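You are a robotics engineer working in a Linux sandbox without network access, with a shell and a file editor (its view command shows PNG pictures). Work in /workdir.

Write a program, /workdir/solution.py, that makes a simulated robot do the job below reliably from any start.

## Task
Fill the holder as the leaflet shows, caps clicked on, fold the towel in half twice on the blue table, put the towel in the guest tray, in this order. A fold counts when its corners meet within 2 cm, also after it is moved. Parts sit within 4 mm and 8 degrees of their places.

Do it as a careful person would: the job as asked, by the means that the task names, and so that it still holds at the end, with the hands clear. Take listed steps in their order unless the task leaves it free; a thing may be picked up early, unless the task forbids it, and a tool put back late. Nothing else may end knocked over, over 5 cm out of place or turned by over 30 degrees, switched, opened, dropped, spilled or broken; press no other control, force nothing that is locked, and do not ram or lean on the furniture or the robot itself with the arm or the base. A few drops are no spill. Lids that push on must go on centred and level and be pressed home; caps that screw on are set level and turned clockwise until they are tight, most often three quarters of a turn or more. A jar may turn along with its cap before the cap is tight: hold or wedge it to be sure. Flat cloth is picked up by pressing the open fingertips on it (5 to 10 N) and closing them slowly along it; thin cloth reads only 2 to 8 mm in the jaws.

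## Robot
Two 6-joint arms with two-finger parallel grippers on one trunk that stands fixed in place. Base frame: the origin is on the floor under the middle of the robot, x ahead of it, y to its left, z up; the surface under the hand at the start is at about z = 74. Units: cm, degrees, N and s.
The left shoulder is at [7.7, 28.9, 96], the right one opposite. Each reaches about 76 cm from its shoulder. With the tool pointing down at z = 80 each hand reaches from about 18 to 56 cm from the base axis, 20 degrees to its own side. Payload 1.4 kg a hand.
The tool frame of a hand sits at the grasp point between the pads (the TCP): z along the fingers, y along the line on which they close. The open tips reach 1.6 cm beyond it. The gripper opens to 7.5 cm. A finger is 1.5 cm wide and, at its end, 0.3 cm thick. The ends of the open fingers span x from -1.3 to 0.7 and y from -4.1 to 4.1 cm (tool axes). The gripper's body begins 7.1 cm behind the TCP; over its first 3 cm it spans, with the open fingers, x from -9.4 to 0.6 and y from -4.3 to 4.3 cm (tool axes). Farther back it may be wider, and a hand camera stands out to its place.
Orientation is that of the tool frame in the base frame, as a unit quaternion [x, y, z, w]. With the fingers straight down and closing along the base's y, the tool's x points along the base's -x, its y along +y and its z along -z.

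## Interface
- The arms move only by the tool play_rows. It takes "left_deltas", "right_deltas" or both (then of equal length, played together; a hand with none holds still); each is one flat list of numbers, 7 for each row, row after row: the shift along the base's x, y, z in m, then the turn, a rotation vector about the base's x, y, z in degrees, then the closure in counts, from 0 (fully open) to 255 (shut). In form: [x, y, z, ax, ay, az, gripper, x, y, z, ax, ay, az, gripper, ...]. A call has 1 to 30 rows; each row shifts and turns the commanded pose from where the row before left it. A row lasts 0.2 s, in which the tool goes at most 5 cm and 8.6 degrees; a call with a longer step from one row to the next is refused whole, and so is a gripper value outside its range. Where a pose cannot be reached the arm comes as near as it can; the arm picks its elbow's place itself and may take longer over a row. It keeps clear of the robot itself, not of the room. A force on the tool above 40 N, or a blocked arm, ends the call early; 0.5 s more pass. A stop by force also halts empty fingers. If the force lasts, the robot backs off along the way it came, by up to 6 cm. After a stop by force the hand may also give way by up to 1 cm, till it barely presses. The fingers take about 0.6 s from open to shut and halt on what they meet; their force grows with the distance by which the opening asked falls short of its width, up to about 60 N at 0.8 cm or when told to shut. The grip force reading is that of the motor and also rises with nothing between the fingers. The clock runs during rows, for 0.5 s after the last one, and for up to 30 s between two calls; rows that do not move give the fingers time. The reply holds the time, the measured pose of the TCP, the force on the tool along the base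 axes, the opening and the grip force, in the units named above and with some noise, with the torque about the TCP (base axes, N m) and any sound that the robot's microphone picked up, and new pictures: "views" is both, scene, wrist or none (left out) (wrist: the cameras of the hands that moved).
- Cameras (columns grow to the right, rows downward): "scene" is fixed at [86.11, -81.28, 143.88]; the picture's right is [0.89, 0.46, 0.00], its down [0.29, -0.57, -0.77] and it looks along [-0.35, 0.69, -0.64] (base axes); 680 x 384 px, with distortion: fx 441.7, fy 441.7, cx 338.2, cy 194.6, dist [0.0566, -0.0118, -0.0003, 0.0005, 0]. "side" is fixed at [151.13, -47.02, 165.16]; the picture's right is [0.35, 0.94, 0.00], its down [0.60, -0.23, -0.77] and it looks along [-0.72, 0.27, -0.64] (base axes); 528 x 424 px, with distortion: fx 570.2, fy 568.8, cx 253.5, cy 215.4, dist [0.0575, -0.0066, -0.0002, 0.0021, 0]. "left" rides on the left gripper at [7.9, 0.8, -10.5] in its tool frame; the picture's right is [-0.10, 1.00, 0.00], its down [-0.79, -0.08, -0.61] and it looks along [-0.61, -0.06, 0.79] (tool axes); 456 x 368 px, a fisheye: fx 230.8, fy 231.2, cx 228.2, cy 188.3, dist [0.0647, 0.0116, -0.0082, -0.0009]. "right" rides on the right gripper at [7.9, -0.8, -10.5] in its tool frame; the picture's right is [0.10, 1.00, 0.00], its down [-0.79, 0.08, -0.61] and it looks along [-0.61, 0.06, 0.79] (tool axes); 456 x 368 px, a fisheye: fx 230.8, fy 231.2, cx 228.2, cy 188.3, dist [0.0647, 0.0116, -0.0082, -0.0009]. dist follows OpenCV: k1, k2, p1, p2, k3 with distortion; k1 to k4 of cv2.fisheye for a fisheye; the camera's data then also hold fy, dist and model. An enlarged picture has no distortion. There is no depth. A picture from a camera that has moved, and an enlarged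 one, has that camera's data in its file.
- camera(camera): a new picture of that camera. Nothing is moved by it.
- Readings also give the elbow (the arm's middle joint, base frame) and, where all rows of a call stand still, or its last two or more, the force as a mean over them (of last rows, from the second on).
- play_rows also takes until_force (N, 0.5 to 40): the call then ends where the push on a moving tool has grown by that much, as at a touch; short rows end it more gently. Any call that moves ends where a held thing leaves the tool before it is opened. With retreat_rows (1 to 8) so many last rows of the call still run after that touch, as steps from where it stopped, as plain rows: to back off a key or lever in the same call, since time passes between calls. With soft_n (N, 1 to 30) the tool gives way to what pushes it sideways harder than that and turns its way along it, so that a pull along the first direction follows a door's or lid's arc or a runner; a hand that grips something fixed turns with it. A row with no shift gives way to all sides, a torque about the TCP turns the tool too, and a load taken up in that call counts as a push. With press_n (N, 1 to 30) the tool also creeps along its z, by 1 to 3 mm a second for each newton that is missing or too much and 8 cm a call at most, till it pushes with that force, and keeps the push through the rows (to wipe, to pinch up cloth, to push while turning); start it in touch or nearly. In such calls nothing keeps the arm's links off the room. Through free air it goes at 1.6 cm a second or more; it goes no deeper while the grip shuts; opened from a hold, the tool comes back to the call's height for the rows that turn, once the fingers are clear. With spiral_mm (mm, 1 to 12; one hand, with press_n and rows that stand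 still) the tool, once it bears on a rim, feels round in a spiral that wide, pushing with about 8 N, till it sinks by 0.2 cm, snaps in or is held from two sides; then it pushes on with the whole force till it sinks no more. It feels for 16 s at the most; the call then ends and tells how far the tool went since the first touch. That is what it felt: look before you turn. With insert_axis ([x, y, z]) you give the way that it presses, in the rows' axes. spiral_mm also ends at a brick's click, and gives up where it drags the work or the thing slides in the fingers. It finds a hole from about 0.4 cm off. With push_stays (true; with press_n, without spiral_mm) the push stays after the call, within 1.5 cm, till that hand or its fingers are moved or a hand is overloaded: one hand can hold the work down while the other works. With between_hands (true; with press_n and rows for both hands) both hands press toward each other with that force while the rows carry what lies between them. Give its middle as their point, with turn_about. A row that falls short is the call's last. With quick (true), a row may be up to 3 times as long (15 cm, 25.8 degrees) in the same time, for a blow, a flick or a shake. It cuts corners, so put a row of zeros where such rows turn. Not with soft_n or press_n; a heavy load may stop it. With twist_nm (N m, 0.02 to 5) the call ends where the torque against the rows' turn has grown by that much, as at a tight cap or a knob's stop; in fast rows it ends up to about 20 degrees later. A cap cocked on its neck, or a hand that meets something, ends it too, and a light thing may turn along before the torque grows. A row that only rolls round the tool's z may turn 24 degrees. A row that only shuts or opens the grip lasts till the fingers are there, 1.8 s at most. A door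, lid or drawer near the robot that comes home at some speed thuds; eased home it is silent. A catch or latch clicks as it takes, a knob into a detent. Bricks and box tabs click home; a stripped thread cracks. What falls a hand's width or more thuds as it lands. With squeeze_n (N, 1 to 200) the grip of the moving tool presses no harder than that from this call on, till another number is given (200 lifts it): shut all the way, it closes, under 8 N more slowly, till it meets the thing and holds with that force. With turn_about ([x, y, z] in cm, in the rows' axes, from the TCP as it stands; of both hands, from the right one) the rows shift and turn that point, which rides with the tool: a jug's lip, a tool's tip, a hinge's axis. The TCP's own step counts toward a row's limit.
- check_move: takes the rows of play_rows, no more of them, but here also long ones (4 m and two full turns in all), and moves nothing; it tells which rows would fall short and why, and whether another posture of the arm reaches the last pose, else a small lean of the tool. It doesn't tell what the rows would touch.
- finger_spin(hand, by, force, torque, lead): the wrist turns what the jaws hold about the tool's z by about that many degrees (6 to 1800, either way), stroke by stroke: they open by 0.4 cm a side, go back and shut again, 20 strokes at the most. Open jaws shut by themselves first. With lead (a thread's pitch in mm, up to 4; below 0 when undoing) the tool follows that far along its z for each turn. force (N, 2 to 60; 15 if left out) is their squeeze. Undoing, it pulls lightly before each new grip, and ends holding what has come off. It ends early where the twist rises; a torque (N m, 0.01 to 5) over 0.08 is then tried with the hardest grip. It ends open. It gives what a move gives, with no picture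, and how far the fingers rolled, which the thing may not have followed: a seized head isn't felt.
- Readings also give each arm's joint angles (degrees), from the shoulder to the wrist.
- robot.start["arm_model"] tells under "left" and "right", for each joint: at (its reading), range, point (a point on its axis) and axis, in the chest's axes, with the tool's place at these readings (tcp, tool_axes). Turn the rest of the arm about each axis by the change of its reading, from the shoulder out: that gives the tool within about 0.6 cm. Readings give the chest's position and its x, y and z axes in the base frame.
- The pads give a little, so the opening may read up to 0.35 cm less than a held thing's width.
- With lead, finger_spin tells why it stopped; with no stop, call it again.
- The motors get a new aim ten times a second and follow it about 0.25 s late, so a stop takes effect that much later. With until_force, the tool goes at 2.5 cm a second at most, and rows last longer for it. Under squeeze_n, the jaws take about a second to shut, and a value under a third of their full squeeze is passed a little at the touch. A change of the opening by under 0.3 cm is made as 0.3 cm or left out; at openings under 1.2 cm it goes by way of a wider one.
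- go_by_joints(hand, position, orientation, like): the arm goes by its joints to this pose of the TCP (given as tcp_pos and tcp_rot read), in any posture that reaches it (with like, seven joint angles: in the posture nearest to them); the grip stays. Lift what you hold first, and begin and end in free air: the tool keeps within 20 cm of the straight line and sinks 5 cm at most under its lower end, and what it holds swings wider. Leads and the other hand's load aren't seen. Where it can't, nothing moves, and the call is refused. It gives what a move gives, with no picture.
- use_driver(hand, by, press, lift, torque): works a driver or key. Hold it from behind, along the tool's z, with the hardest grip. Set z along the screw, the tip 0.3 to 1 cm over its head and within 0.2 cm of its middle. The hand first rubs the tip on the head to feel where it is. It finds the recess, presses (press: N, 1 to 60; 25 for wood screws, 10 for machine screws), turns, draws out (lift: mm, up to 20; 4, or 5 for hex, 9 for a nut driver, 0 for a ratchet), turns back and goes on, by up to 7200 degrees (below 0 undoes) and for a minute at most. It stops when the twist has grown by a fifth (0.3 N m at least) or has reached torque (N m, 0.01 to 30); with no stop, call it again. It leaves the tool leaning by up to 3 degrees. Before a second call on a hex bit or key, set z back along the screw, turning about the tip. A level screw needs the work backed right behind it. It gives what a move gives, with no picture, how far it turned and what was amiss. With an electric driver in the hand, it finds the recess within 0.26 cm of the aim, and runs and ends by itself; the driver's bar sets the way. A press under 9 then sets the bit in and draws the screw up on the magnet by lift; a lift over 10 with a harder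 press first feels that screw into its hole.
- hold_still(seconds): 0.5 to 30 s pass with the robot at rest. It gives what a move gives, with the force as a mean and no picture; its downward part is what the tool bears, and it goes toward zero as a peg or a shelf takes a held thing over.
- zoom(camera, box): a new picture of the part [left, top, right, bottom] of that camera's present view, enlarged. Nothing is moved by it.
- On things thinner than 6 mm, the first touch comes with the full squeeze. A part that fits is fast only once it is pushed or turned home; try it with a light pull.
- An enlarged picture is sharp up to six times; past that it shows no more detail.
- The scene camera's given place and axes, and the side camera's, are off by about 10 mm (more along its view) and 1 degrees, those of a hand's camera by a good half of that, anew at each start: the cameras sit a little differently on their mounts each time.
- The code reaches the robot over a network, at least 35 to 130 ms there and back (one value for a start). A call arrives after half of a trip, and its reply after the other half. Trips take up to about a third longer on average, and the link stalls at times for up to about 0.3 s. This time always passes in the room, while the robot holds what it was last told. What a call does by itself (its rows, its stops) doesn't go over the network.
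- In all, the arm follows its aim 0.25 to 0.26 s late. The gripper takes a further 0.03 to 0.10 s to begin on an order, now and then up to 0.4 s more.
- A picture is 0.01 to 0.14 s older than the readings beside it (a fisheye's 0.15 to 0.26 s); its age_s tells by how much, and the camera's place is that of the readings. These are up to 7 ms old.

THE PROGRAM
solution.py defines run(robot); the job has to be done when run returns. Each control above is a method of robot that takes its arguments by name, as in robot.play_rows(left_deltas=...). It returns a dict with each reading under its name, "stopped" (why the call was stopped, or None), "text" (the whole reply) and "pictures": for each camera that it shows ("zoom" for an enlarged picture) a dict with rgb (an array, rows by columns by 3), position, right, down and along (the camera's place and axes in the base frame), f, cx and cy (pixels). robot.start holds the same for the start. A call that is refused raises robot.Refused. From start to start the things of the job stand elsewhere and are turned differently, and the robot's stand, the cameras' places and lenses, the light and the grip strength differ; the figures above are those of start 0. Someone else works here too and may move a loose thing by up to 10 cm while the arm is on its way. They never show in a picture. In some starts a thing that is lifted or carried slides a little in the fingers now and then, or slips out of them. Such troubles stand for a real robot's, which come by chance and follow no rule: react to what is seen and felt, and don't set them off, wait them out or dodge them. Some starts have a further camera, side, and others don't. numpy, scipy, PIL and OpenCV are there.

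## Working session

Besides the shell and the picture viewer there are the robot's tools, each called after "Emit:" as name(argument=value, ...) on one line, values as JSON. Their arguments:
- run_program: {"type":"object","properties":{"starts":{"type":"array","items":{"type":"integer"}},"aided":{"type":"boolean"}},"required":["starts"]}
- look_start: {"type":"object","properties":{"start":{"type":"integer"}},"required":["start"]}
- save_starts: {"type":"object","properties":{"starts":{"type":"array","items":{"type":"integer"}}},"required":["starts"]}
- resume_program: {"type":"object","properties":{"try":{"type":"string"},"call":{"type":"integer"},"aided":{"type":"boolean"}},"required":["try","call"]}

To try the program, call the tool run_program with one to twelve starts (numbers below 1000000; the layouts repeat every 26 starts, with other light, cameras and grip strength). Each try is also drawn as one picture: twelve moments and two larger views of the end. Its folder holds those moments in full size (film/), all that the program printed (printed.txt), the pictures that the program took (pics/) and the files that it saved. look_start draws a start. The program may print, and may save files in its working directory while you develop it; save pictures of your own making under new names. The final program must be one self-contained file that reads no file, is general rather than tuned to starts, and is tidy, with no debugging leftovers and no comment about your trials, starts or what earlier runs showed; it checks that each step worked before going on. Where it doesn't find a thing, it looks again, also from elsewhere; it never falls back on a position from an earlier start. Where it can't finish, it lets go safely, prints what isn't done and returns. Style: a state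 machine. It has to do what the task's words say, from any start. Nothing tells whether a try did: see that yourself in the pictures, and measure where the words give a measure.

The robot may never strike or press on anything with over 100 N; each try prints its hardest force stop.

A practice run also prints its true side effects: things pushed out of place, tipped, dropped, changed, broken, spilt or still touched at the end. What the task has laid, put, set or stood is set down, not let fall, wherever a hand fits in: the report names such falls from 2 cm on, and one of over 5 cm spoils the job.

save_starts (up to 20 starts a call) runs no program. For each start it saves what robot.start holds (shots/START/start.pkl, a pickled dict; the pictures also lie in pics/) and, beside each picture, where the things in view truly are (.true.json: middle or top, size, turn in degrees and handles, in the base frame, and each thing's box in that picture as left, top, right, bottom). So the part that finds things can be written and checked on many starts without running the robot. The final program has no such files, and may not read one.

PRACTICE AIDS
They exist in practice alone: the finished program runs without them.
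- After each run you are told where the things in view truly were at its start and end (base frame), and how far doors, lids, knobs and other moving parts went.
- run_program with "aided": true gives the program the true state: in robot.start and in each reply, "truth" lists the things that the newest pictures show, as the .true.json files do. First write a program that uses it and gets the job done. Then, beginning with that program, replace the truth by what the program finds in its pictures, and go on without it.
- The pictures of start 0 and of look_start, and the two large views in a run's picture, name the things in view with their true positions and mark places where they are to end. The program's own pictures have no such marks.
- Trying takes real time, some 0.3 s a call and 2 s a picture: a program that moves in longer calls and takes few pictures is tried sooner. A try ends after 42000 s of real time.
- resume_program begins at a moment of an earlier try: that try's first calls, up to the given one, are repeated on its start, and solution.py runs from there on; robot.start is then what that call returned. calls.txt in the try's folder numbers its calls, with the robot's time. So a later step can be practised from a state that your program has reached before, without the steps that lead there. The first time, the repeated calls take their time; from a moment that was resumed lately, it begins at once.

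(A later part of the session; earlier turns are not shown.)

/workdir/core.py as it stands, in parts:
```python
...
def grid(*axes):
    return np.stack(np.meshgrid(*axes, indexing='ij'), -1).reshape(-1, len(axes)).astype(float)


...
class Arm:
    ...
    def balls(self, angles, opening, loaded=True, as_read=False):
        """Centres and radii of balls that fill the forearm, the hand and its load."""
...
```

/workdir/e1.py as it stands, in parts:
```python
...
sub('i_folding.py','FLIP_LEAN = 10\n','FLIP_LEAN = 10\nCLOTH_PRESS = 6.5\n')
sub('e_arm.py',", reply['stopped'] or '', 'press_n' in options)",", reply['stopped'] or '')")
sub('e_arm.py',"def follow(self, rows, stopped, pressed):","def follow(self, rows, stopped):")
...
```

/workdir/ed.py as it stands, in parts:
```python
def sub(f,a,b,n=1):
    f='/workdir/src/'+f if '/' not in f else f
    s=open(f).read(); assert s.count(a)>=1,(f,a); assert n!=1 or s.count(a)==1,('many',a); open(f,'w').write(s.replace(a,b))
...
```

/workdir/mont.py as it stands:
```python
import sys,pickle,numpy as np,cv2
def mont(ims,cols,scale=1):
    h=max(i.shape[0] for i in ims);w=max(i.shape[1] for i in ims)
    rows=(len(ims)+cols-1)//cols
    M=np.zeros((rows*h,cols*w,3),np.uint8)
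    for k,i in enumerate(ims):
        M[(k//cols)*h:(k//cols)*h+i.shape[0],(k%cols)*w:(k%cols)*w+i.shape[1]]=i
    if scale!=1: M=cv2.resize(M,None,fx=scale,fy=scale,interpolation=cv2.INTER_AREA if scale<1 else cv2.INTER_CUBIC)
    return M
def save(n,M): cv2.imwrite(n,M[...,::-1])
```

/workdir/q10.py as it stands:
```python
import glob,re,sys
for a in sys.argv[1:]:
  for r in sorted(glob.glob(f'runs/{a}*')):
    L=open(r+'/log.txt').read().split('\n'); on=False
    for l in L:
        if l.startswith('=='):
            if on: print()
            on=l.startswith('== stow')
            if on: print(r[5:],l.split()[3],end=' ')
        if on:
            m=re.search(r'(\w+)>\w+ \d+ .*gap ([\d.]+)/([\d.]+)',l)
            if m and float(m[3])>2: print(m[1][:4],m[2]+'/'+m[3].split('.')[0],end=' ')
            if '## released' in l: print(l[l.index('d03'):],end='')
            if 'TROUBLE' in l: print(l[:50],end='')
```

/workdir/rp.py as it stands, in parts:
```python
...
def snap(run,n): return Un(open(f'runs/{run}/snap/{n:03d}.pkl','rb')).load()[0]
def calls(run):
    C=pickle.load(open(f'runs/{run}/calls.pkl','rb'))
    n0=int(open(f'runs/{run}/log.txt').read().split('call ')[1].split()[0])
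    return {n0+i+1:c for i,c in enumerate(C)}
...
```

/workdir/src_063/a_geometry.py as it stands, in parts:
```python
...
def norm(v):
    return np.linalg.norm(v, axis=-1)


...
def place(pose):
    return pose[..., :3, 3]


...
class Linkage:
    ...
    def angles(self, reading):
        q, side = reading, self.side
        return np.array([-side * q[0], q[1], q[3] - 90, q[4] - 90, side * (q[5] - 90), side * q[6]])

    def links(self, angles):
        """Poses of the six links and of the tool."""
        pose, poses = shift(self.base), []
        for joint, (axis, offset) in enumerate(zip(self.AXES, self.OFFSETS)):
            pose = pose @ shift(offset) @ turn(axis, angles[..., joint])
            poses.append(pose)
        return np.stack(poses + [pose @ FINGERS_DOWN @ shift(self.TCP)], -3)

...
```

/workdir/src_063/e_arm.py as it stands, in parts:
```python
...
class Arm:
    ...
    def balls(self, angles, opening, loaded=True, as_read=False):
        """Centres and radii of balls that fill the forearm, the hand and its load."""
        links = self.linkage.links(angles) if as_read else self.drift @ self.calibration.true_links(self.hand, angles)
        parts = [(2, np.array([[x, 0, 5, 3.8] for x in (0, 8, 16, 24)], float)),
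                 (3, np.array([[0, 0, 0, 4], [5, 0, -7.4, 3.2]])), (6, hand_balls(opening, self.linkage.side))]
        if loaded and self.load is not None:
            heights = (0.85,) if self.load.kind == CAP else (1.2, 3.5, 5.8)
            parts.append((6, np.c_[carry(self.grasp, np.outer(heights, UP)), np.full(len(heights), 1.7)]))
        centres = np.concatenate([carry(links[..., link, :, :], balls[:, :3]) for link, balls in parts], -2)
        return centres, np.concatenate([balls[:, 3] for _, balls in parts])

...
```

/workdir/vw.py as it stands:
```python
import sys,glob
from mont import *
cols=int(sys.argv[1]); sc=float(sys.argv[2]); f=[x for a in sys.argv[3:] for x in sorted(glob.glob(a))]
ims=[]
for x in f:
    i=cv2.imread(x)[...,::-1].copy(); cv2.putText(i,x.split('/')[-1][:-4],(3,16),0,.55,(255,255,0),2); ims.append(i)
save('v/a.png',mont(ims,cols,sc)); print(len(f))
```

```bash
cd /workdir && ls runs/064_start168/o*stow* runs/064_start170/o*stow* runs/064_start180/o*stow* runs/064_start184/o*stow* | tr '\n' ' '; python vw.py 4 0.62 'runs/064_start168/o*stow*' 'runs/064_start170/o*stow*' 'runs/064_start180/o*stow*'; python q10.py 2>&1 | tail -18
```

```text
runs/064_start168/o0354_stow_si.png runs/064_start168/o0356_stow_si.png runs/064_start168/o0358_stow_si.png runs/064_start168/o0363_stow_si.png runs/064_start170/o0787_stow_si.png runs/064_start170/o0789_stow_si.png runs/064_start170/o0791_stow_si.png runs/064_start170/o0796_stow_si.png runs/064_start180/o0408_stow_si.png runs/064_start180/o0410_stow_si.png runs/064_start180/o0412_stow_si.png runs/064_start180/o0417_stow_si.png runs/064_start180/o0644_stow_si.png runs/064_start180/o0646_stow_si.png runs/064_start180/o0648_stow_si.png runs/064_start180/o0653_stow_si.png runs/064_start184/o0364_stow_si.png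 runs/064_start184/o0366_stow_si.png runs/064_start184/o0368_stow_si.png runs/064_start184/o0373_stow_si.png runs/064_start184/o0555_stow_si.png runs/064_start184/o0557_stow_si.png runs/064_start184/o0559_stow_si.png runs/064_start184/o0564_stow_si.png 16
```

View /workdir/v/a.png

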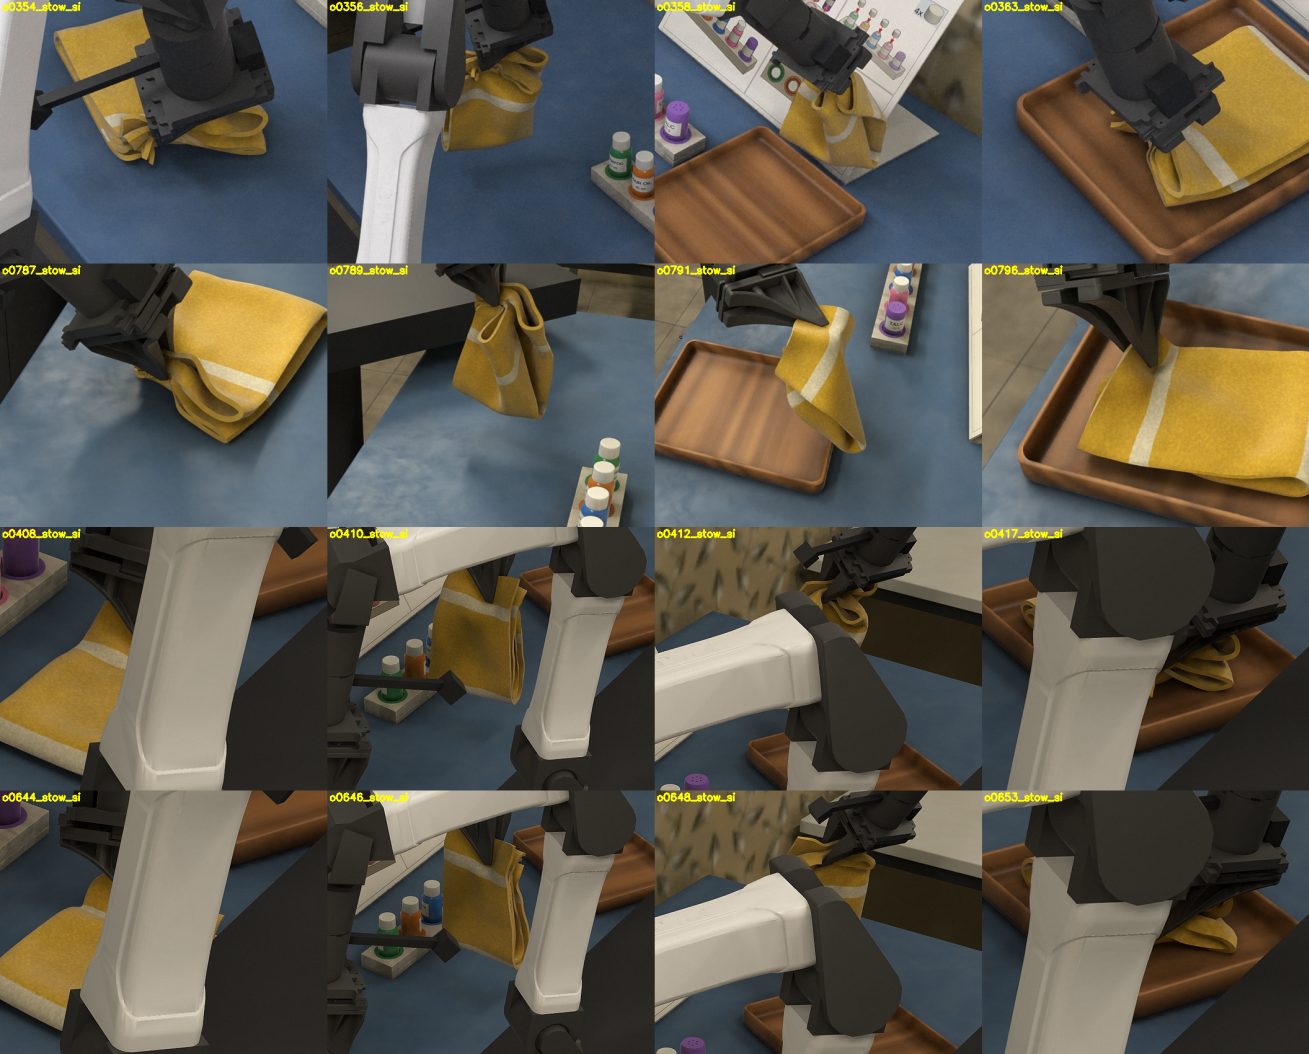

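```bash
cd /workdir && grep -n -B7 "TROUBLE" runs/064_start186/log.txt | grep -v "camera" | cut -d- -f2- | cut -c1-235; grep -h -o "the arm would meet[^)]*)" runs/064_*/calls.txt | sort | uniq -c | head; python - <<'E'
import pickle
for s,ns in (('186',None),):
    C=pickle.load(open(f'/workdir/runs/064_start{s}/calls.pkl','rb'))
    for i,(c,k,r) in enumerate(C):
        if r.get('stopped') and 'blocked' in r['stopped']: print(i+1,r['stopped'],r['left_elbow'],r['right_elbow'],r['left_joint angles'],r['right_joint angles'])
E
```

```text
371 t542 take_hold>hover>approach 4  r [35.67 18.65 77.96] F[-0.7 -1.2  0.3] gap 5.02/0.0 
      approach [ 0.11 -0.1   0.37  0.36  0.04 -0.14]
372 t543 spread_out>take_hold>take_hold 6 {'squeeze_n': 200} l [28.53 49.5  75.91] F[-2.2 -1.6  7.6] gap 4.15/0.0 r [35.47 18.72 76.07] F[-0.4 -0.8  5.9] gap 5.02/0.1 
373 t546 spread_out>take_hold>take_hold 9  l [28.6  49.28 75.86] F[0.1 0.1 6.9] gap 0.37/50.1 r [35.47 19.07 75.5 ] F[-0.9 -3.   6. ] gap 0.24/50.0 
      nip_hem ## op 4.2 left calls 11 gap 0.37 50.1 stray [-0.1 -0.1] nip [ 2.1 -1.6  0. ] tilt 13 side 1 {2: [0.2, -1.3, 0.4]}
      nip_hem ## op 5.0 right calls 11 gap 0.24 50.0 stray [-0.  0.] nip [ 6.6 -1.9  0.1] tilt 35 side -1 {}
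374 t552 spread_out>sweep>sweep 27  l [ 11.21  46.46 104.57] F[-0.7  0.1  0.4] gap 0.36/49.8 r [ 24.41  22.62 103.55] F[ 0.  -0.9 -0.4] gap 0.24/50.2 stopped in row 27 (left hand): the arm was blocked (arm near the other arm)
541:   TROUBLE the hands stopped: stopped in row 27 (left hand): the arm was blocked (arm near the other arm); the commanded pose is now the measured one
-
469 t749 take_hold>hover>approach 4  r [41.89 25.63 78.  ] F[-1.4 -2.4  0.5] gap 5.0/0.1 
      approach [-0.01  0.14  0.56  0.29 -0.   -0.38]
470 t751 spread_out>take_hold>take_hold 6 {'squeeze_n': 200} r [42.03 25.55 76.4 ] F[-0.4 -0.6  6.8] gap 5.0/0.1 
471 t754 spread_out>take_hold>take_hold 9  r [42.27 25.13 75.26] F[-2.3 -6.2  9.3] gap 0.0/35.8 
472 t755 take_hold>take_hold>grip 1  r [42.04 25.8  75.6 ] F[-1.8 -1.5  5.4] gap 1.5/0.1 
473 t757 hover>rise>line 9  r [42.37 25.76 85.81] F[-1.6 -2.6 -0.9] gap 1.5/0.2 
474 t758 hover>travel>pass_through 3  r [41.24 27.04 85.35] F[ 0.5  0.5 -0.2] gap 5.0/0.1 
677:   TROUBLE the right arm cannot reach that pose
-
508 t824 take_hold>hover>approach 4  l [ 7.72 57.97 77.37] F[ 0.7 -0.5  0.6] gap 3.55/0.2 
      approach [-0.15 -0.15 -0.33 -0.38  0.31 -0.41]
509 t831 hover>travel>pass_through 30  r [47.83  9.15 90.47] F[-2.5 -1.6 -0.2] gap 3.5/0.1 
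510 t834 hover>travel>pass_through 11  r [28.84 29.99 86.38] F[-0.1 -1.5 -0.2] gap 3.5/0.0 
511 t835 hover>travel>line 1  r [28.48 30.13 85.73] F[-0.2 -0.3  0.1] gap 3.5/0.1 
      sight_corner ## right score 0.70 moved [-0.2  0.8  8. ] {0: [2.4, -3.9, 0.3], 3: [-0.1, 0.4, 1.1]} 
736:   TROUBLE the right arm cannot reach that pose
-
528 t860 take_hold>hover>line 4  l [ 7.8  58.08 79.6 ] F[-0.1  0.8 -0.1] gap 3.55/0.0 
529 t862 take_hold>hover>approach 4  l [ 7.71 58.12 77.39] F[-0.4 -0.2  0. ] gap 3.55/0.1 
      approach [-0.16 -0.02 -0.31 -0.23  0.28 -0.23]
530 t868 hover>travel>pass_through 30  r [47.67  8.96 89.58] F[-0.6 -2.3  0.3] gap 3.5/0.0 
531 t871 hover>travel>pass_through 11  r [28.77 29.82 85.29] F[ 0.1 -0.9 -0.1] gap 3.5/0.0 
      sight_corner ## right score 0.70 moved [ 0.5  0.3 12. ] {3: [-0.4, -0.6, 1.1]} 
765:   TROUBLE the right arm cannot reach that pose
-
548 t897 take_hold>hover>line 4  l [ 7.78 58.09 79.69] F[ 0.  -0.2 -0.5] gap 3.55/0.0 
549 t898 take_hold>hover>approach 4  l [ 7.69 58.06 77.49] F[-0.2 -0.3  0.4] gap 3.55/0.0 
      approach [-0.14 -0.08 -0.21 -0.18  0.33 -0.27]
550 t905 hover>travel>pass_through 30  r [47.72  9.05 89.62] F[-1.2 -1.6  0. ] gap 3.5/0.0 
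551 t908 hover>travel>pass_through 11  r [28.46 30.17 85.47] F[-1.  -1.5  0.9] gap 3.5/0.1 
      sight_corner ## right score 0.71 moved [-0.2  0.9  9. ] {0: [2.3, -3.7, 0.3], 3: [-0.2, 0.6, 1.1]} 
794:   TROUBLE the right arm cannot reach that pose
-
577 t957 spread_out>sweep>sweep 21  l [  8.17  49.12 104.74] F[ 0.  -0.3 -0.1] gap 0.26/50.3 r [ 23.55  19.65 103.73] F[ 1.3 -0.7 -0.1] gap 0.36/49.4 
578 t958 lay_out>stretch>widen 2  l [  7.76  49.44 104.56] F[ 0.7 -0.5 -1.1] gap 0.26/50.0 r [ 23.56  19.23 103.17] F[0.2 3.1 0. ] gap 0.36/50.3 
579 t959 lay_out>stretch>widen 2  l [  7.45  50.14 104.58] F[ 0.5 -0.7 -1.7] gap 0.26/50.0 r [ 23.92  18.64 103.31] F[0.6 1.8 1.1] gap 0.36/50.1 
580 t960 lay_out>stretch>widen 2  l [  7.07  50.62 104.54] F[ 1.3 -0.6 -1.9] gap 0.26/50.3 r [ 24.23  18.01 103.34] F[-1.1 -0.1 -0.3] gap 0.36/50.5 
581 t961 lay_out>stretch>widen 2  l [  6.86  51.03 104.44] F[ 0.6 -0.8 -0.8] gap 0.26/50.2 r [ 24.36  17.73 103.53] F[-0.7  1.4  0.4] gap 0.36/50.0 
      stretch ## 36.4 z [ 86.3  80.  103.1 100.8]
582 t962 lay_out>sweep>sweep 3  l [  3.58  48.63 103.57] F[ 0.2  0.1 -1.1] gap 0.26/49.6 r [ 20.99  16.41 103.04] F[-0.3  0.6 -0.3] gap 0.36/50.2 stopped in row 3 (left hand): the arm was blocked (arm near the other arm);
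836:   TROUBLE the hands stopped: stopped in row 3 (left hand): the arm was blocked (arm near the other arm); the commanded pose is now the measured one
374 stopped in row 27 (left hand): the arm was blocked (arm near the other arm); the commanded pose is now the measured one [3.31, 18.4, 118.39] [9.49, -14.79, 118.6] [-76.9, -31.9, 0.0, 112.7, 76.1, 78.0, -29.0] [77.0, 31.0, 0.0, 66.2, 33.1, 116.2, 17.8]
582 stopped in row 3 (left hand): the arm was blocked (arm near the other arm); the commanded pose is now the measured one [8.71, 20.41, 119.5] [8.81, -18.2, 120.38] [-106.0, -27.0, 0.0, 112.7, 73.3, 84.5, 16.2] [76.8, 22.6, 0.0, 72.8, 46.1, 109.3, 21.7]
```

```bash
cd /workdir && grep -n -A12 "^def body_gap" src/*.py; sed -n '/^class Linkage/,/^class \|^def /p' src/a_geometry.py | head -90; cat > q23.py <<'E'
from rp import *
import pickle
job=snap('064_start186',362); A=job.arms
for d in sorted(glob.glob('runs/0[56]*')):
    try: C=pickle.load(open(d+'/calls.pkl','rb'))
    except Exception: continue
    for i,(c,k,r) in enumerate(C):
        if 'other arm' in r['text']:
            an=[a.linkage.angles(r[a.hand+'_joint angles']) for a in A]; B=[a.balls(x,3,as_read=True) for a,x in zip(A,an)]
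            D=norm(B[0][0][:,None]-B[1][0])-B[0][1][:,None]-B[1][1]; j=np.unravel_index(D.argmin(),D.shape)
            print(d[5:],i+1,round(D.min(),1),tuple(map(int,j)),[place(a.linkage.links(x))[[2,3,4,6]].round(0).tolist() for a,x in zip(A,an)],'blocked' in r['text'])
E
python q23.py | cut -c1-300
```

```text
src/d_scene.py:52:def body_gap(points):
src/d_scene.py-53-    """Distance of points from the robot's beam, its mast and the feet of its arms."""
src/d_scene.py-54-    gap = box_gap(np.eye(4), (-9, -43.3, 78), (16.3, 43.3, 86.2), points)
src/d_scene.py-55-    for centre, radius, top in (((0, 0), 4.5, 200), ((6.5, 30), 5.4, 103), ((6.5, -30), 5.4, 103)):
src/d_scene.py-56-        gap = np.minimum(gap, post_gap(np.array(centre), radius, top, points))
src/d_scene.py-57-    return gap
src/d_scene.py-58-
src/d_scene.py-59-
src/d_scene.py-60-class Thing:
src/d_scene.py-61-    """A bottle or a cap that rests on the table or, once seated, stands in the holder."""
src/d_scene.py-62-
src/d_scene.py-63-    def __init__(self, kind, mark, support, attitude):
src/d_scene.py-64-        self.kind, self.mark, self.support, self.attitude = kind, mark, support, attitude
class Linkage:
    """Kinematics of one arm: yaw, three pitches, a sideways swing and a roll."""

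    AXES = (2, 1, 1, 1, 0, 2)
    OFFSETS = ((0, 0, 0), (2, 0, 0), (0, 0, 26.4), (24.5, 0, 6), (0, 0, -7.4), (0, 0, 0))
    TCP = np.array([4.4, 0, 16.63])
    # Mass (kg), the link that bears it and its place on that link.
    MASSES = ((1.2, 1, (0, 0, 13.2)), (0.9, 2, (12.2, 0, 3)), (0.45, 3, (0, 0, -3.7)),
              (0.4, 4, (0, 0, -3)), (0.55, 5, (-0.5, 0, -9)))
    STIFFNESS = np.radians([80, 80, 80, 10, 10, 10])

    def __init__(self, hand):
        self.side = 1 if hand == 'left' else -1
        self.base = np.array([6.0, 30.0 * self.side, 96.0])
        self.low = np.array([-160.5 - 12.5 * self.side, -88, -88, -178, -88, -118])
        self.high = np.array([160.5 - 12.5 * self.side, 118, 85, -2, 88, 118])

    def angles(self, reading):
        q, side = reading, self.side
        return np.array([-side * q[0], q[1], q[3] - 90, q[4] - 90, side * (q[5] - 90), side * q[6]])

    def links(self, angles):
        """Poses of the six links and of the tool."""
        pose, poses = shift(self.base), []
        for joint, (axis, offset) in enumerate(zip(self.AXES, self.OFFSETS)):
            pose = pose @ shift(offset) @ turn(axis, angles[..., joint])
            poses.append(pose)
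        return np.stack(poses + [pose @ FINGERS_DOWN @ shift(self.TCP)], -3)

    def tool(self, angles):
        return self.links(angles)[..., 6, :, :]

    def joint_axes(self, links):
        return np.stack([links[..., joint, :3, axis] for joint, axis in enumerate(self.AXES)], -2)

    def torques(self, angles):
        """What gravity asks of each joint, in N m."""
        links = self.links(angles)
        axes, total = self.joint_axes(links), np.zeros(angles.shape)
        for mass, link, point in self.MASSES:
            lever = place(links[..., link, :, :] @ shift(point))[..., None, :] - place(links)[..., :6, :]
            total += (np.cross(lever, -0.0981 * mass * UP) * axes).sum(-1) * (np.arange(6) <= link)
        return total

    def strain(self, angles, point, force):
        """How far the joints must be commanded past these angles to push on a point with this force."""
        links = self.links(angles)
        torques = (np.cross(point - place(links)[:6], force) * self.joint_axes(links)).sum(-1) / 100
        return torques / self.STIFFNESS

    def solve(self, pose):
        """Joint angles for tool poses, and how many cm farther the arm could stretch."""
        wrist = place(pose @ shift(-self.TCP)) - self.base
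        yaw = azimuth(wrist)
        m = turn(2, -yaw) @ pose @ FINGERS_DOWN
        swing = -np.arcsin(np.clip(m[..., 1, 2], -1, 1))
        pitch = np.arctan2(m[..., 0, 2], m[..., 2, 2])
        roll = np.arctan2(m[..., 1, 0], m[..., 1, 1])
        out = norm(wrist[..., :2]) - 2 + 7.4 * np.sin(pitch)
        high = wrist[..., 2] + 7.4 * np.cos(pitch)
        upper, fore = 26.4, np.hypot(24.5, 6)
        cosine = (out ** 2 + high ** 2 - upper ** 2 - fore ** 2) / (2 * upper * fore)
        bend = np.arccos(np.clip(cosine, -1, 1))
        shoulder = np.arctan2(out, high) - np.arctan2(fore * np.sin(bend), upper + fore * np.cos(bend))
        elbow = bend - np.pi / 2 + np.arctan2(6, 24.5)
        rest = np.degrees(np.stack([shoulder, elbow, pitch - shoulder - elbow, swing, roll], -1))
        return wrap(np.concatenate([np.asarray(yaw)[..., None], rest], -1)), upper + fore - np.hypot(out, high)

    def slack(self, angles):
        """Degrees left to the nearest joint limit."""
        return np.minimum(angles - self.low, self.high - angles).min(-1)


057_start95 586 1.2 (5, 25) [[[17.0, 17.0, 118.0], [33.0, -1.0, 111.0], [32.0, 1.0, 104.0], [28.0, 8.0, 89.0]], [[18.0, -23.0, 120.0], [39.0, -11.0, 113.0], [38.0, -12.0, 106.0], [30.0, -8.0, 91.0]]] False
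057_start95 587 1.3 (5, 25) [[[17.0, 17.0, 118.0], [33.0, -1.0, 111.0], [32.0, 1.0, 104.0], [28.0, 8.0, 89.0]], [[18.0, -23.0, 120.0], [39.0, -11.0, 113.0], [38.0, -12.0, 106.0], [30.0, -8.0, 91.0]]] False
057_start95 589 1.3 (5, 25) [[[17.0, 17.0, 118.0], [33.0, -1.0, 111.0], [32.0, 1.0, 104.0], [28.0, 8.0, 89.0]], [[18.0, -23.0, 120.0], [39.0, -11.0, 113.0], [38.0, -12.0, 106.0], [30.0, -8.0, 91.0]]] False
057_start95 590 1.2 (5, 25) [[[17.0, 17.0, 118.0], [33.0, -1.0, 111.0], [32.0, 1.0, 104.0], [28.0, 8.0, 89.0]], [[18.0, -23.0, 120.0], [39.0, -11.0, 113.0], [38.0, -12.0, 106.0], [30.0, -8.0, 91.0]]] False
058_start112 498 7.7 (0, 5) [[[33.0, 26.0, 105.0], [56.0, 22.0, 95.0], [60.0, 22.0, 89.0], [63.0, 12.0, 76.0]], [[18.0, -12.0, 114.0], [31.0, 9.0, 110.0], [31.0, 8.0, 103.0], [32.0, 3.0, 87.0]]] False
060_start146 421 1.4 (5, 6) [[[16.0, 22.0, 120.0], [34.0, 7.0, 110.0], [35.0, 6.0, 103.0], [38.0, 8.0, 86.0]], [[18.0, -23.0, 119.0], [40.0, -11.0, 124.0], [42.0, -10.0, 117.0], [44.0, -8.0, 100.0]]] False
060_start146 422 1.4 (5, 6) [[[16.0, 22.0, 120.0], [34.0, 7.0, 110.0], [35.0, 6.0, 103.0], [38.0, 8.0, 86.0]], [[18.0, -23.0, 119.0], [40.0, -11.0, 124.0], [42.0, -10.0, 116.0], [44.0, -8.0, 100.0]]] False
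064_start170 386 1.4 (5, 10) [[[15.0, 22.0, 120.0], [33.0, 6.0, 112.0], [34.0, 5.0, 104.0], [36.0, 10.0, 88.0]], [[24.0, -19.0, 114.0], [46.0, -6.0, 113.0], [45.0, -7.0, 106.0], [36.0, -4.0, 91.0]]] False
064_start170 387 1.5 (5, 10) [[[15.0, 22.0, 120.0], [33.0, 6.0, 112.0], [34.0, 5.0, 104.0], [36.0, 10.0, 88.0]], [[24.0, -19.0, 114.0], [46.0, -6.0, 113.0], [45.0, -7.0, 106.0], [37.0, -4.0, 91.0]]] False
064_start170 389 1.5 (5, 10) [[[15.0, 22.0, 120.0], [33.0, 6.0, 112.0], [34.0, 5.0, 104.0], [36.0, 10.0, 88.0]], [[24.0, -19.0, 114.0], [46.0, -6.0, 113.0], [45.0, -7.0, 106.0], [37.0, -4.0, 91.0]]] False
064_start170 390 1.5 (5, 10) [[[15.0, 22.0, 120.0], [33.0, 6.0, 112.0], [34.0, 5.0, 104.0], [36.0, 10.0, 88.0]], [[24.0, -19.0, 114.0], [46.0, -6.0, 113.0], [45.0, -7.0, 106.0], [37.0, -4.0, 91.0]]] False
064_start170 416 1.8 (5, 9) [[[15.0, 22.0, 120.0], [33.0, 6.0, 112.0], [34.0, 5.0, 104.0], [36.0, 10.0, 88.0]], [[24.0, -19.0, 114.0], [46.0, -6.0, 113.0], [44.0, -7.0, 105.0], [36.0, -4.0, 91.0]]] False
064_start170 417 1.8 (5, 9) [[[15.0, 22.0, 120.0], [33.0, 6.0, 111.0], [34.0, 5.0, 104.0], [36.0, 10.0, 88.0]], [[24.0, -19.0, 114.0], [46.0, -6.0, 113.0], [44.0, -7.0, 105.0], [36.0, -4.0, 91.0]]] False
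064_start170 419 1.8 (5, 9) [[[15.0, 22.0, 120.0], [33.0, 6.0, 111.0], [34.0, 5.0, 104.0], [36.0, 10.0, 88.0]], [[24.0, -19.0, 114.0], [46.0, -6.0, 113.0], [44.0, -7.0, 105.0], [36.0, -4.0, 91.0]]] False
064_start170 420 1.8 (5, 9) [[[15.0, 22.0, 120.0], [33.0, 6.0, 111.0], [34.0, 5.0, 104.0], [36.0, 10.0, 88.0]], [[24.0, -19.0, 114.0], [46.0, -6.0, 113.0], [44.0, -7.0, 105.0], [36.0, -4.0, 91.0]]] False
064_start186 374 6.8 (0, 4) [[[3.0, 18.0, 118.0], [9.0, 41.0, 128.0], [9.0, 44.0, 121.0], [11.0, 46.0, 105.0]], [[10.0, -15.0, 119.0], [15.0, 10.0, 122.0], [16.0, 15.0, 117.0], [24.0, 23.0, 103.0]]] True
064_start186 436 4.7 (0, 5) [[[8.0, 25.0, 121.0], [-1.0, 47.0, 126.0], [-2.0, 49.0, 119.0], [2.0, 49.0, 102.0]], [[8.0, -16.0, 119.0], [12.0, 9.0, 124.0], [13.0, 12.0, 118.0], [20.0, 16.0, 102.0]]] False
064_start186 582 2.9 (0, 5) [[[9.0, 20.0, 120.0], [2.0, 43.0, 127.0], [1.0, 46.0, 120.0], [4.0, 49.0, 104.0]], [[9.0, -18.0, 120.0], [14.0, 6.0, 124.0], [16.0, 11.0, 118.0], [21.0, 16.0, 103.0]]] True
```

```bash
cd /workdir && python - <<'E'
from ed import *
sub('e_arm.py','''fill the forearm, the hand and its load."""''','''fill the arm, the hand and its load."""''')
sub('e_arm.py','''        parts = [(2, np.array([[x, 0, 5, 3.8] for x in (0, 8, 16, 24)], float)),
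                 (3,''','''        parts = [(1, grid([0], [0], [16, 21, 26.4], [4.8])), (2, grid([0, 8, 16, 24], [0], [5], [3.8])),
                 (3,''')
E
python build.py dev.py && python q23.py | cut -c1-40; grep -n "balls(" src/*.py | cut -c1-170; cat mj.py; cat mjall
```

```text
057_start95 586 1.2 (8, 28) [[[17.0, 17.
057_start95 587 1.3 (8, 28) [[[17.0, 17.
057_start95 589 1.3 (8, 28) [[[17.0, 17.
057_start95 590 1.2 (8, 28) [[[17.0, 17.
058_start112 498 5.6 (2, 8) [[[33.0, 26.
060_start146 421 1.4 (8, 9) [[[16.0, 22.
060_start146 422 1.4 (8, 9) [[[16.0, 22.
064_start170 386 1.4 (8, 13) [[[15.0, 22
064_start170 387 1.5 (8, 13) [[[15.0, 22
064_start170 389 1.5 (8, 13) [[[15.0, 22
064_start170 390 1.5 (8, 13) [[[15.0, 22
064_start170 416 1.8 (8, 12) [[[15.0, 22
064_start170 417 1.8 (8, 12) [[[15.0, 22
064_start170 419 1.8 (8, 12) [[[15.0, 22
064_start170 420 1.8 (8, 12) [[[15.0, 22
064_start186 374 5.6 (2, 16) [[[3.0, 18.
064_start186 436 1.9 (2, 8) [[[8.0, 25.0
064_start186 582 1.9 (2, 8) [[[9.0, 20.0
src/e_arm.py:12:def hand_balls(opening, side):
src/e_arm.py:128:    def balls(self, angles, opening, loaded=True, as_read=False):
src/e_arm.py:132:                 (3, np.array([[0, 0, 0, 4], [5, 0, -7.4, 3.2]])), (6, hand_balls(opening, self.linkage.side))]
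src/e_arm.py:141:        centres, radii = self.balls(angles, opening)
src/e_arm.py:142:        guarded = body_gap(self.balls(angles, opening, as_read=True)[0]) - guard
src/e_arm.py:147:        centres, radii = self.balls(angles, self.gap)
src/e_arm.py:148:        theirs, their_radii = self.other.balls(self.other.angles, self.other.gap)
src/e_arm.py:269:        balls = hand_balls(opening, self.linkage.side)
src/f_holder.py:98:        centres, radii = arm.balls(angles[:, usable], opening, loaded=False)
src/h_strokes.py:78:    centres, radii = arm.balls(angles[near], opening)
src/h_strokes.py:138:    (left, left_radii), (right, right_radii) = (course.arm.balls(course.arm.reach(course.poses())[0], 3.5) for course in courses)
from rp import *
import time
def mockjob(s):
    class F:
        class Refused(Exception): pass
        start=lay.start(s)
    job=Job(F()); sc=job.scene; T=lay.things(s); t=T['blue table']; W=flat_pose(*t['top'][:2],t['yaw'])
    sc.table=W@shift([0,-35.5,0]); sc.holder_mark=sc.calibration.add_landmark(*carry(W,[0,-1.5,0])[:2],t['yaw'])
    sc.tray=flat_pose(*T['tray']['top'][:2],T['tray']['yaw']); sc.leaflet=W@shift([0,5,0])
    for k in BOTTLES: th=sc.add(k,sc.hole(k),5); th.seated=th.capped=True
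    return job,W
if __name__=='__main__':
  for s in map(int,sys.argv[1:]):
    job,W=mockjob(s); arms=job.arms; t0=time.time(); f=lambda F:(place(F)[:2].round(0),'un',carry(inverse(W),place(F))[:2].round(1),round(wrap(azimuth(F[:3,0])-azimuth(W[:3,1]))))
    try: S,d=spreading_site(arms); print(s,"spread",*f(S)[1:],d,end=" ")
    except Trouble as e: print(s,e,end=' | ')
    try:
        F,sd=folding_site(arms); t1=time.time(); cs=Corner.pair(F); c1=[cheapest(hem_course(a,g,(c,FIRST_FOLD)) for g in (1,-1)) for a,c in zip(arms,cs)]; c0=[cheapest(hem_course(a,g,(p,PEEL),(c,FIRST_FOLD)) for g in (1,-1)) for a,p,c in zip(arms,Corner.pair(S),cs)]; print([round(c.cost,1) for c in c0],feasible(c0),end=' '); fl,en=cs[::sd]
        print('fold',*f(F),sd,[(round(c.cost,1),c.facing) for c in c1],'flip',[round(Course.along(a,5,(fl,SECOND_FOLD)).cost,1) for a in arms],end=' ')
        for a in arms:
            B=Berth(a,-sd); c=Course.along(a,7,(en,LIFT_STACK)).costs+B.costs; k=c.argmin()
            if c[k]<99: print(a.hand[0],round(c[k],1),TILTS[k],end=' ')
        print('%.0fs'%(t1-t0))
    except Trouble as e: print(e,[(a.hand[0],sd,round(Berth(a,sd).costs.min(),1)) for a in arms for sd in(1,-1)])
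#!/bin/bash
cd /workdir; python build.py; (python mj.py 0 2 4 6 8 10 12 14 16 18 20 22 24 > /tmp/a.txt & python mj.py 1 3 5 7 9 11 13 15 17 19 21 23 25 > /tmp/b.txt; wait); sort -n /tmp/a.txt /tmp/b.txt
```

```bash
cd /workdir && cat src/f_holder.py | sed -n '1,110p'
```

```text
# ---------------------------------------------------------------------------------------------
# Looking round, and carrying bottles and caps
# ---------------------------------------------------------------------------------------------

# The fingers' slant against a thing's own axis, and their tilt in the room that the table allows.
SLANTS = (-135, -90, -46, -40, -32, -22, -12, 0, 10, 20, 30, 38, 45, 50, 52.5, 54.5, 60, 65, 90, 135)
TILT_RANGE = (-46, 65)
SWIVELS = np.arange(-105, 106, 15)
CAMERA_ON_TOOL = np.array([7.9, 0, -10.5])
FREE_SIGHT = np.array([-0.26, 0, 0.965])
CAP_SEAT = 6.2
# Where the load is first set on a rim, along and across the hand's heading: a soft wrist slides it ahead.
STARTS = ((-0.22, 0, 0), (-0.22, 0.3, 0), (-0.22, -0.3, 0))


def in_sight(poses, target):
    """Whether the hand's camera sees the target past the robot's body."""
    return body_gap(np.linspace(place(poses @ shift(CAMERA_ON_TOOL)), target, 16, axis=-2)).min(-1) > 0.5


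def viewpoints(arm, target, distances=(22, 28, 35)):
    """Free poses, with their joint angles, from which the hand's camera sees the target past the fingers."""
    swivel, tilt, roll, distance = grid([-70, -35, 0, 35, 70], [-30, -15, 0, 20, 40], [-45, 0, 45], distances).T
    poses = tool_pose(target, arm.heading_to(target) + swivel, tilt, roll)
    poses = poses @ shift(-CAMERA_ON_TOOL - np.outer(distance, FREE_SIGHT))
    angles, slack = arm.reach(poses)
    poses, angles = poses[slack > 4], angles[slack > 4]
    free = (arm.room(angles) > 1.5) & in_sight(poses, target)
    return poses[free], angles[free]


def look_at(arm, target, distances=(22, 28, 35), novelty=1.0, steep=0.0):
    """Looks at a point from a posture that is near at hand yet unlike the earlier ones."""
    poses, angles = viewpoints(arm, target, distances)
    earlier = np.array([shot[1] for shot in arm.calibration.shots[arm.hand]])
    news = norm((angles[:, None] - earlier) * (1.5, 1.5, 1.5, 1, 1, 0.6)).min(1)
    slant = np.degrees(np.arccos(unit(place(poses @ shift(CAMERA_ON_TOOL)) - target)[:, 2]))
    for index in np.argsort(0.3 * norm(angles - arm.angles) - novelty * np.minimum(news, 70) + steep * slant)[:3]:
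        try:
            arm.route(angles[index])
        except Trouble:
            continue
        arm.travel(poses[index], FULL_OPENING if arm.load is None else None)
        return arm.look()
    return None


def look_with_either(arms, target, novelty, steep=0.0):
    """A picture of a point by the hand that is better placed for it, or none."""
    for arm in sorted(arms, key=lambda arm: abs(norm(target[:2] - arm.linkage.base[:2]) - 25)):
        if len(viewpoints(arm, target)[0]) or norm(place(arm.other.pose) - target) < 35:
            arm.other.park()
            arm.rise()
            view = look_at(arm, target, (28, 34, 40) if steep else (22, 28, 35), novelty, steep)
            if view:
                return [view]
    return []


def grasp_on(kind, slant):
    """The tool's pose in a thing's axes: a bottle is held by its far end, a cap with the very tips."""
    flip = 180.0 * (abs(slant) > 90)
    slant = wrap(slant - flip)
    sine, cosine = np.sin(np.radians(slant)), np.cos(np.radians(slant))
    if kind == CAP:
        height, back = 0.4 + 0.65 * abs(sine) + 1.6 * cosine, 0.9 * sine
    else:
        height, back = np.where(abs(slant) > 47, 4.9, 4.3), 0.55 * sine
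    middle = middle_of(kind)
    return shift(middle) @ turn(1, flip) @ tool_pose(np.stack([-back, 0 * back, height], -1) - middle, 0, slant)


def stances(arm, foot, attitude, heading=None):
    """Headings and attitudes under which a thing can be gripped; a thing yet to be laid points away."""
    around = arm.heading_to(foot) + SWIVELS
    if attitude != 90:
        return grid(np.r_[around, 0, 90 * arm.linkage.side], [attitude])
    if heading is None:
        return np.r_[grid(around[abs(SWIVELS) < 80], [90]), grid(around[abs(SWIVELS) > 100], [-90])]
    return np.array([[heading, 90], [heading + 180, -90]])


def grasp_options(arms, kind, foot, margin, skip, attitude=0, heading=None):
    """For each hand and slant, the cheapest stance in which the hand can come down on a thing here."""
    options = {}
    for arm in arms:
        choices = np.array([(slant, *stance) for slant in SLANTS for stance in stances(arm, foot, attitude, heading)
                            if TILT_RANGE[0] <= wrap(slant - stance[1]) <= TILT_RANGE[1]])
        slant, headings, attitudes = choices.T
        poses = resting(kind, foot, headings, attitudes) @ grasp_on(kind, slant)
        rise = CEILING + 1.5 - foot[2] if foot[2] < CEILING - 3 else 4.5
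        angles, slack = arm.reach(raised(poses, np.linspace(0, 1, 5)[:, None] * rise))
        slack = np.minimum(slack[:3].min(0), slack.min(0) + 1.2)
        usable = np.flatnonzero(slack > 0.6)
        if not len(usable):
            continue
        opening = width_of(kind) + margin
        centres, radii = arm.balls(angles[:, usable], opening, loaded=False)
        things = np.minimum(arm.scene.gap(centres, skip), centres[..., 2] - TABLE_Z + 0.2 + 9 * (radii < 1.3)) - radii
        things = things.min((0, 2))
        body, least = (arm.body_room(angles[:, usable], opening, guard).min(0) for guard in (0.9, 0.2))
        towel = (arm.scene.heap_gap(centres[0]) - radii).min(-1)
        costs = (1.5 / np.clip(things, 0.1, 2.5) + 0.5 / np.clip(body, 0.1, 2) + 12 * np.clip(0.1 - body, 0, 1)
                 + 0.8 * np.clip(1 - towel, 0, 4)
                 + 6 / np.clip(slack[usable], 1, 12) + abs(wrap(slant - attitudes)[usable] - 5) / 25
                 + abs(wrap(headings[usable] - arm.heading_to(foot))) / 90
                 + 6 * ~in_sight(raised(poses[usable], 2.0), foot + UP))
        for index in np.argsort(-costs):
            if things[index] > 0.3 and least[index] > 0.1:
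                options[arm, slant[usable[index]]] = (costs[index], choices[usable[index], 1:])
```

```bash
cd /workdir && cat runs/05[5-9]*/log.txt runs/06*/log.txt | grep -o -E "nip_hem ## op [0-9.]+ \w+ calls [0-9]+ gap [0-9.]+" | awk '{g=int($9*20)/20; if(g>0.5)g=0.5; c[g]++} END{for(k in c) print k,c[k]}' | sort -n | tr '\n' ';'; echo; for d in runs/05[5-9]*/ runs/06*/; do awk -v d=$d '/nip_hem/{a=b; b=$0} /TROUBLE the towel has slipped/{print d, st, substr(a,15,50), "|", substr(b,15,50), "|", substr(p,1,40)} /^==/{st=$2} /^[0-9]+ t/{p=$0}' $d/log.txt; done; cat runs/06*/log.txt | grep TROUBLE | cut -c1-70 | sort | uniq -c | sort -rn
```

```text
0.1 2;0.15 3;0.2 30;0.25 25;0.3 25;0.35 41;0.4 67;0.45 35;0.5 138;
runs/057_start93/ spread_out d_out>pinch>nip_hem 10 {'press_n': 6, 'insert_axis | d_out>pinch>nip_hem 2  r [ 57.62 -20.    75.14] F[ | 289 t449 spread_out>sweep>sweep 5  l [ 1
runs/062_start157/ spread_out ## op 5.0 left calls 10 gap 0.25 59.1 stray [ 0.1  | ## op 3.5 right calls 10 gap 0.36 9.0 stray [0.  0 | 521 t901 lay_out>stretch>widen 2  l [ 27
runs/064_start190/ spread_out ## op 5.0 left calls 10 gap 0.61 7.6 stray [0. 0.] | ## op 5.0 right calls 10 gap 0.11 57.3 stray [-0.  | 454 t836 lay_out>stretch>widen 2  l [ 55
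     76    TROUBLE no tip of the towel is within reach
     24    TROUBLE the towel is not to be seen
     10    TROUBLE the right arm has no way with the towel
      8    TROUBLE the right arm cannot reach that pose
      7    TROUBLE the cap does not snap onto the hair oil
      6    TROUBLE the cap is not as it was seen before
      6    TROUBLE the body wash is not as it was seen before
      4    TROUBLE the fingers have missed the towel
      4    TROUBLE something holds the left arm back
      2    TROUBLE there is no way to grip the things that are left
      2    TROUBLE the towel has slipped from the fingers
      2    TROUBLE the left arm stopped: stopped in row 7 (left hand): the hel
      2    TROUBLE the left arm has no free route
      2    TROUBLE the cap does not snap onto the shampoo
      2    TROUBLE something holds the right arm back
      1    TROUBLE the right arm stopped: stopped in row 6 (right hand): the h
      1    TROUBLE the left arm stopped: stopped in row 9 (left hand): the hel
      1    TROUBLE the left arm stopped: stopped in row 6 (left hand): the hel
      1    TROUBLE the left arm stopped: stopped in row 5 (left hand): the hel
      1    TROUBLE the left arm stopped: stopped in row 10 (left hand): the he
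      1    TROUBLE the left arm stopped: stopped in row 1 (left hand): the hel
      1    TROUBLE the hands stopped: stopped in row 6 (left hand): the held t
      1    TROUBLE the hands stopped: stopped in row 5 (right hand): the held 
      1    TROUBLE the hands stopped: stopped in row 3 (right hand): the held 
      1    TROUBLE the hands stopped: stopped in row 3 (left hand): the arm wa
      1    TROUBLE the hands stopped: stopped in row 27 (left hand): the arm w
      1    TROUBLE the hands stopped: stopped in row 24 (right hand): the held
      1    TROUBLE the hair oil is not as it was seen before
      1    TROUBLE the cap does not go into its place
      1    TROUBLE in cycles the hands stopped: stopped in row 3 (right hand):
```

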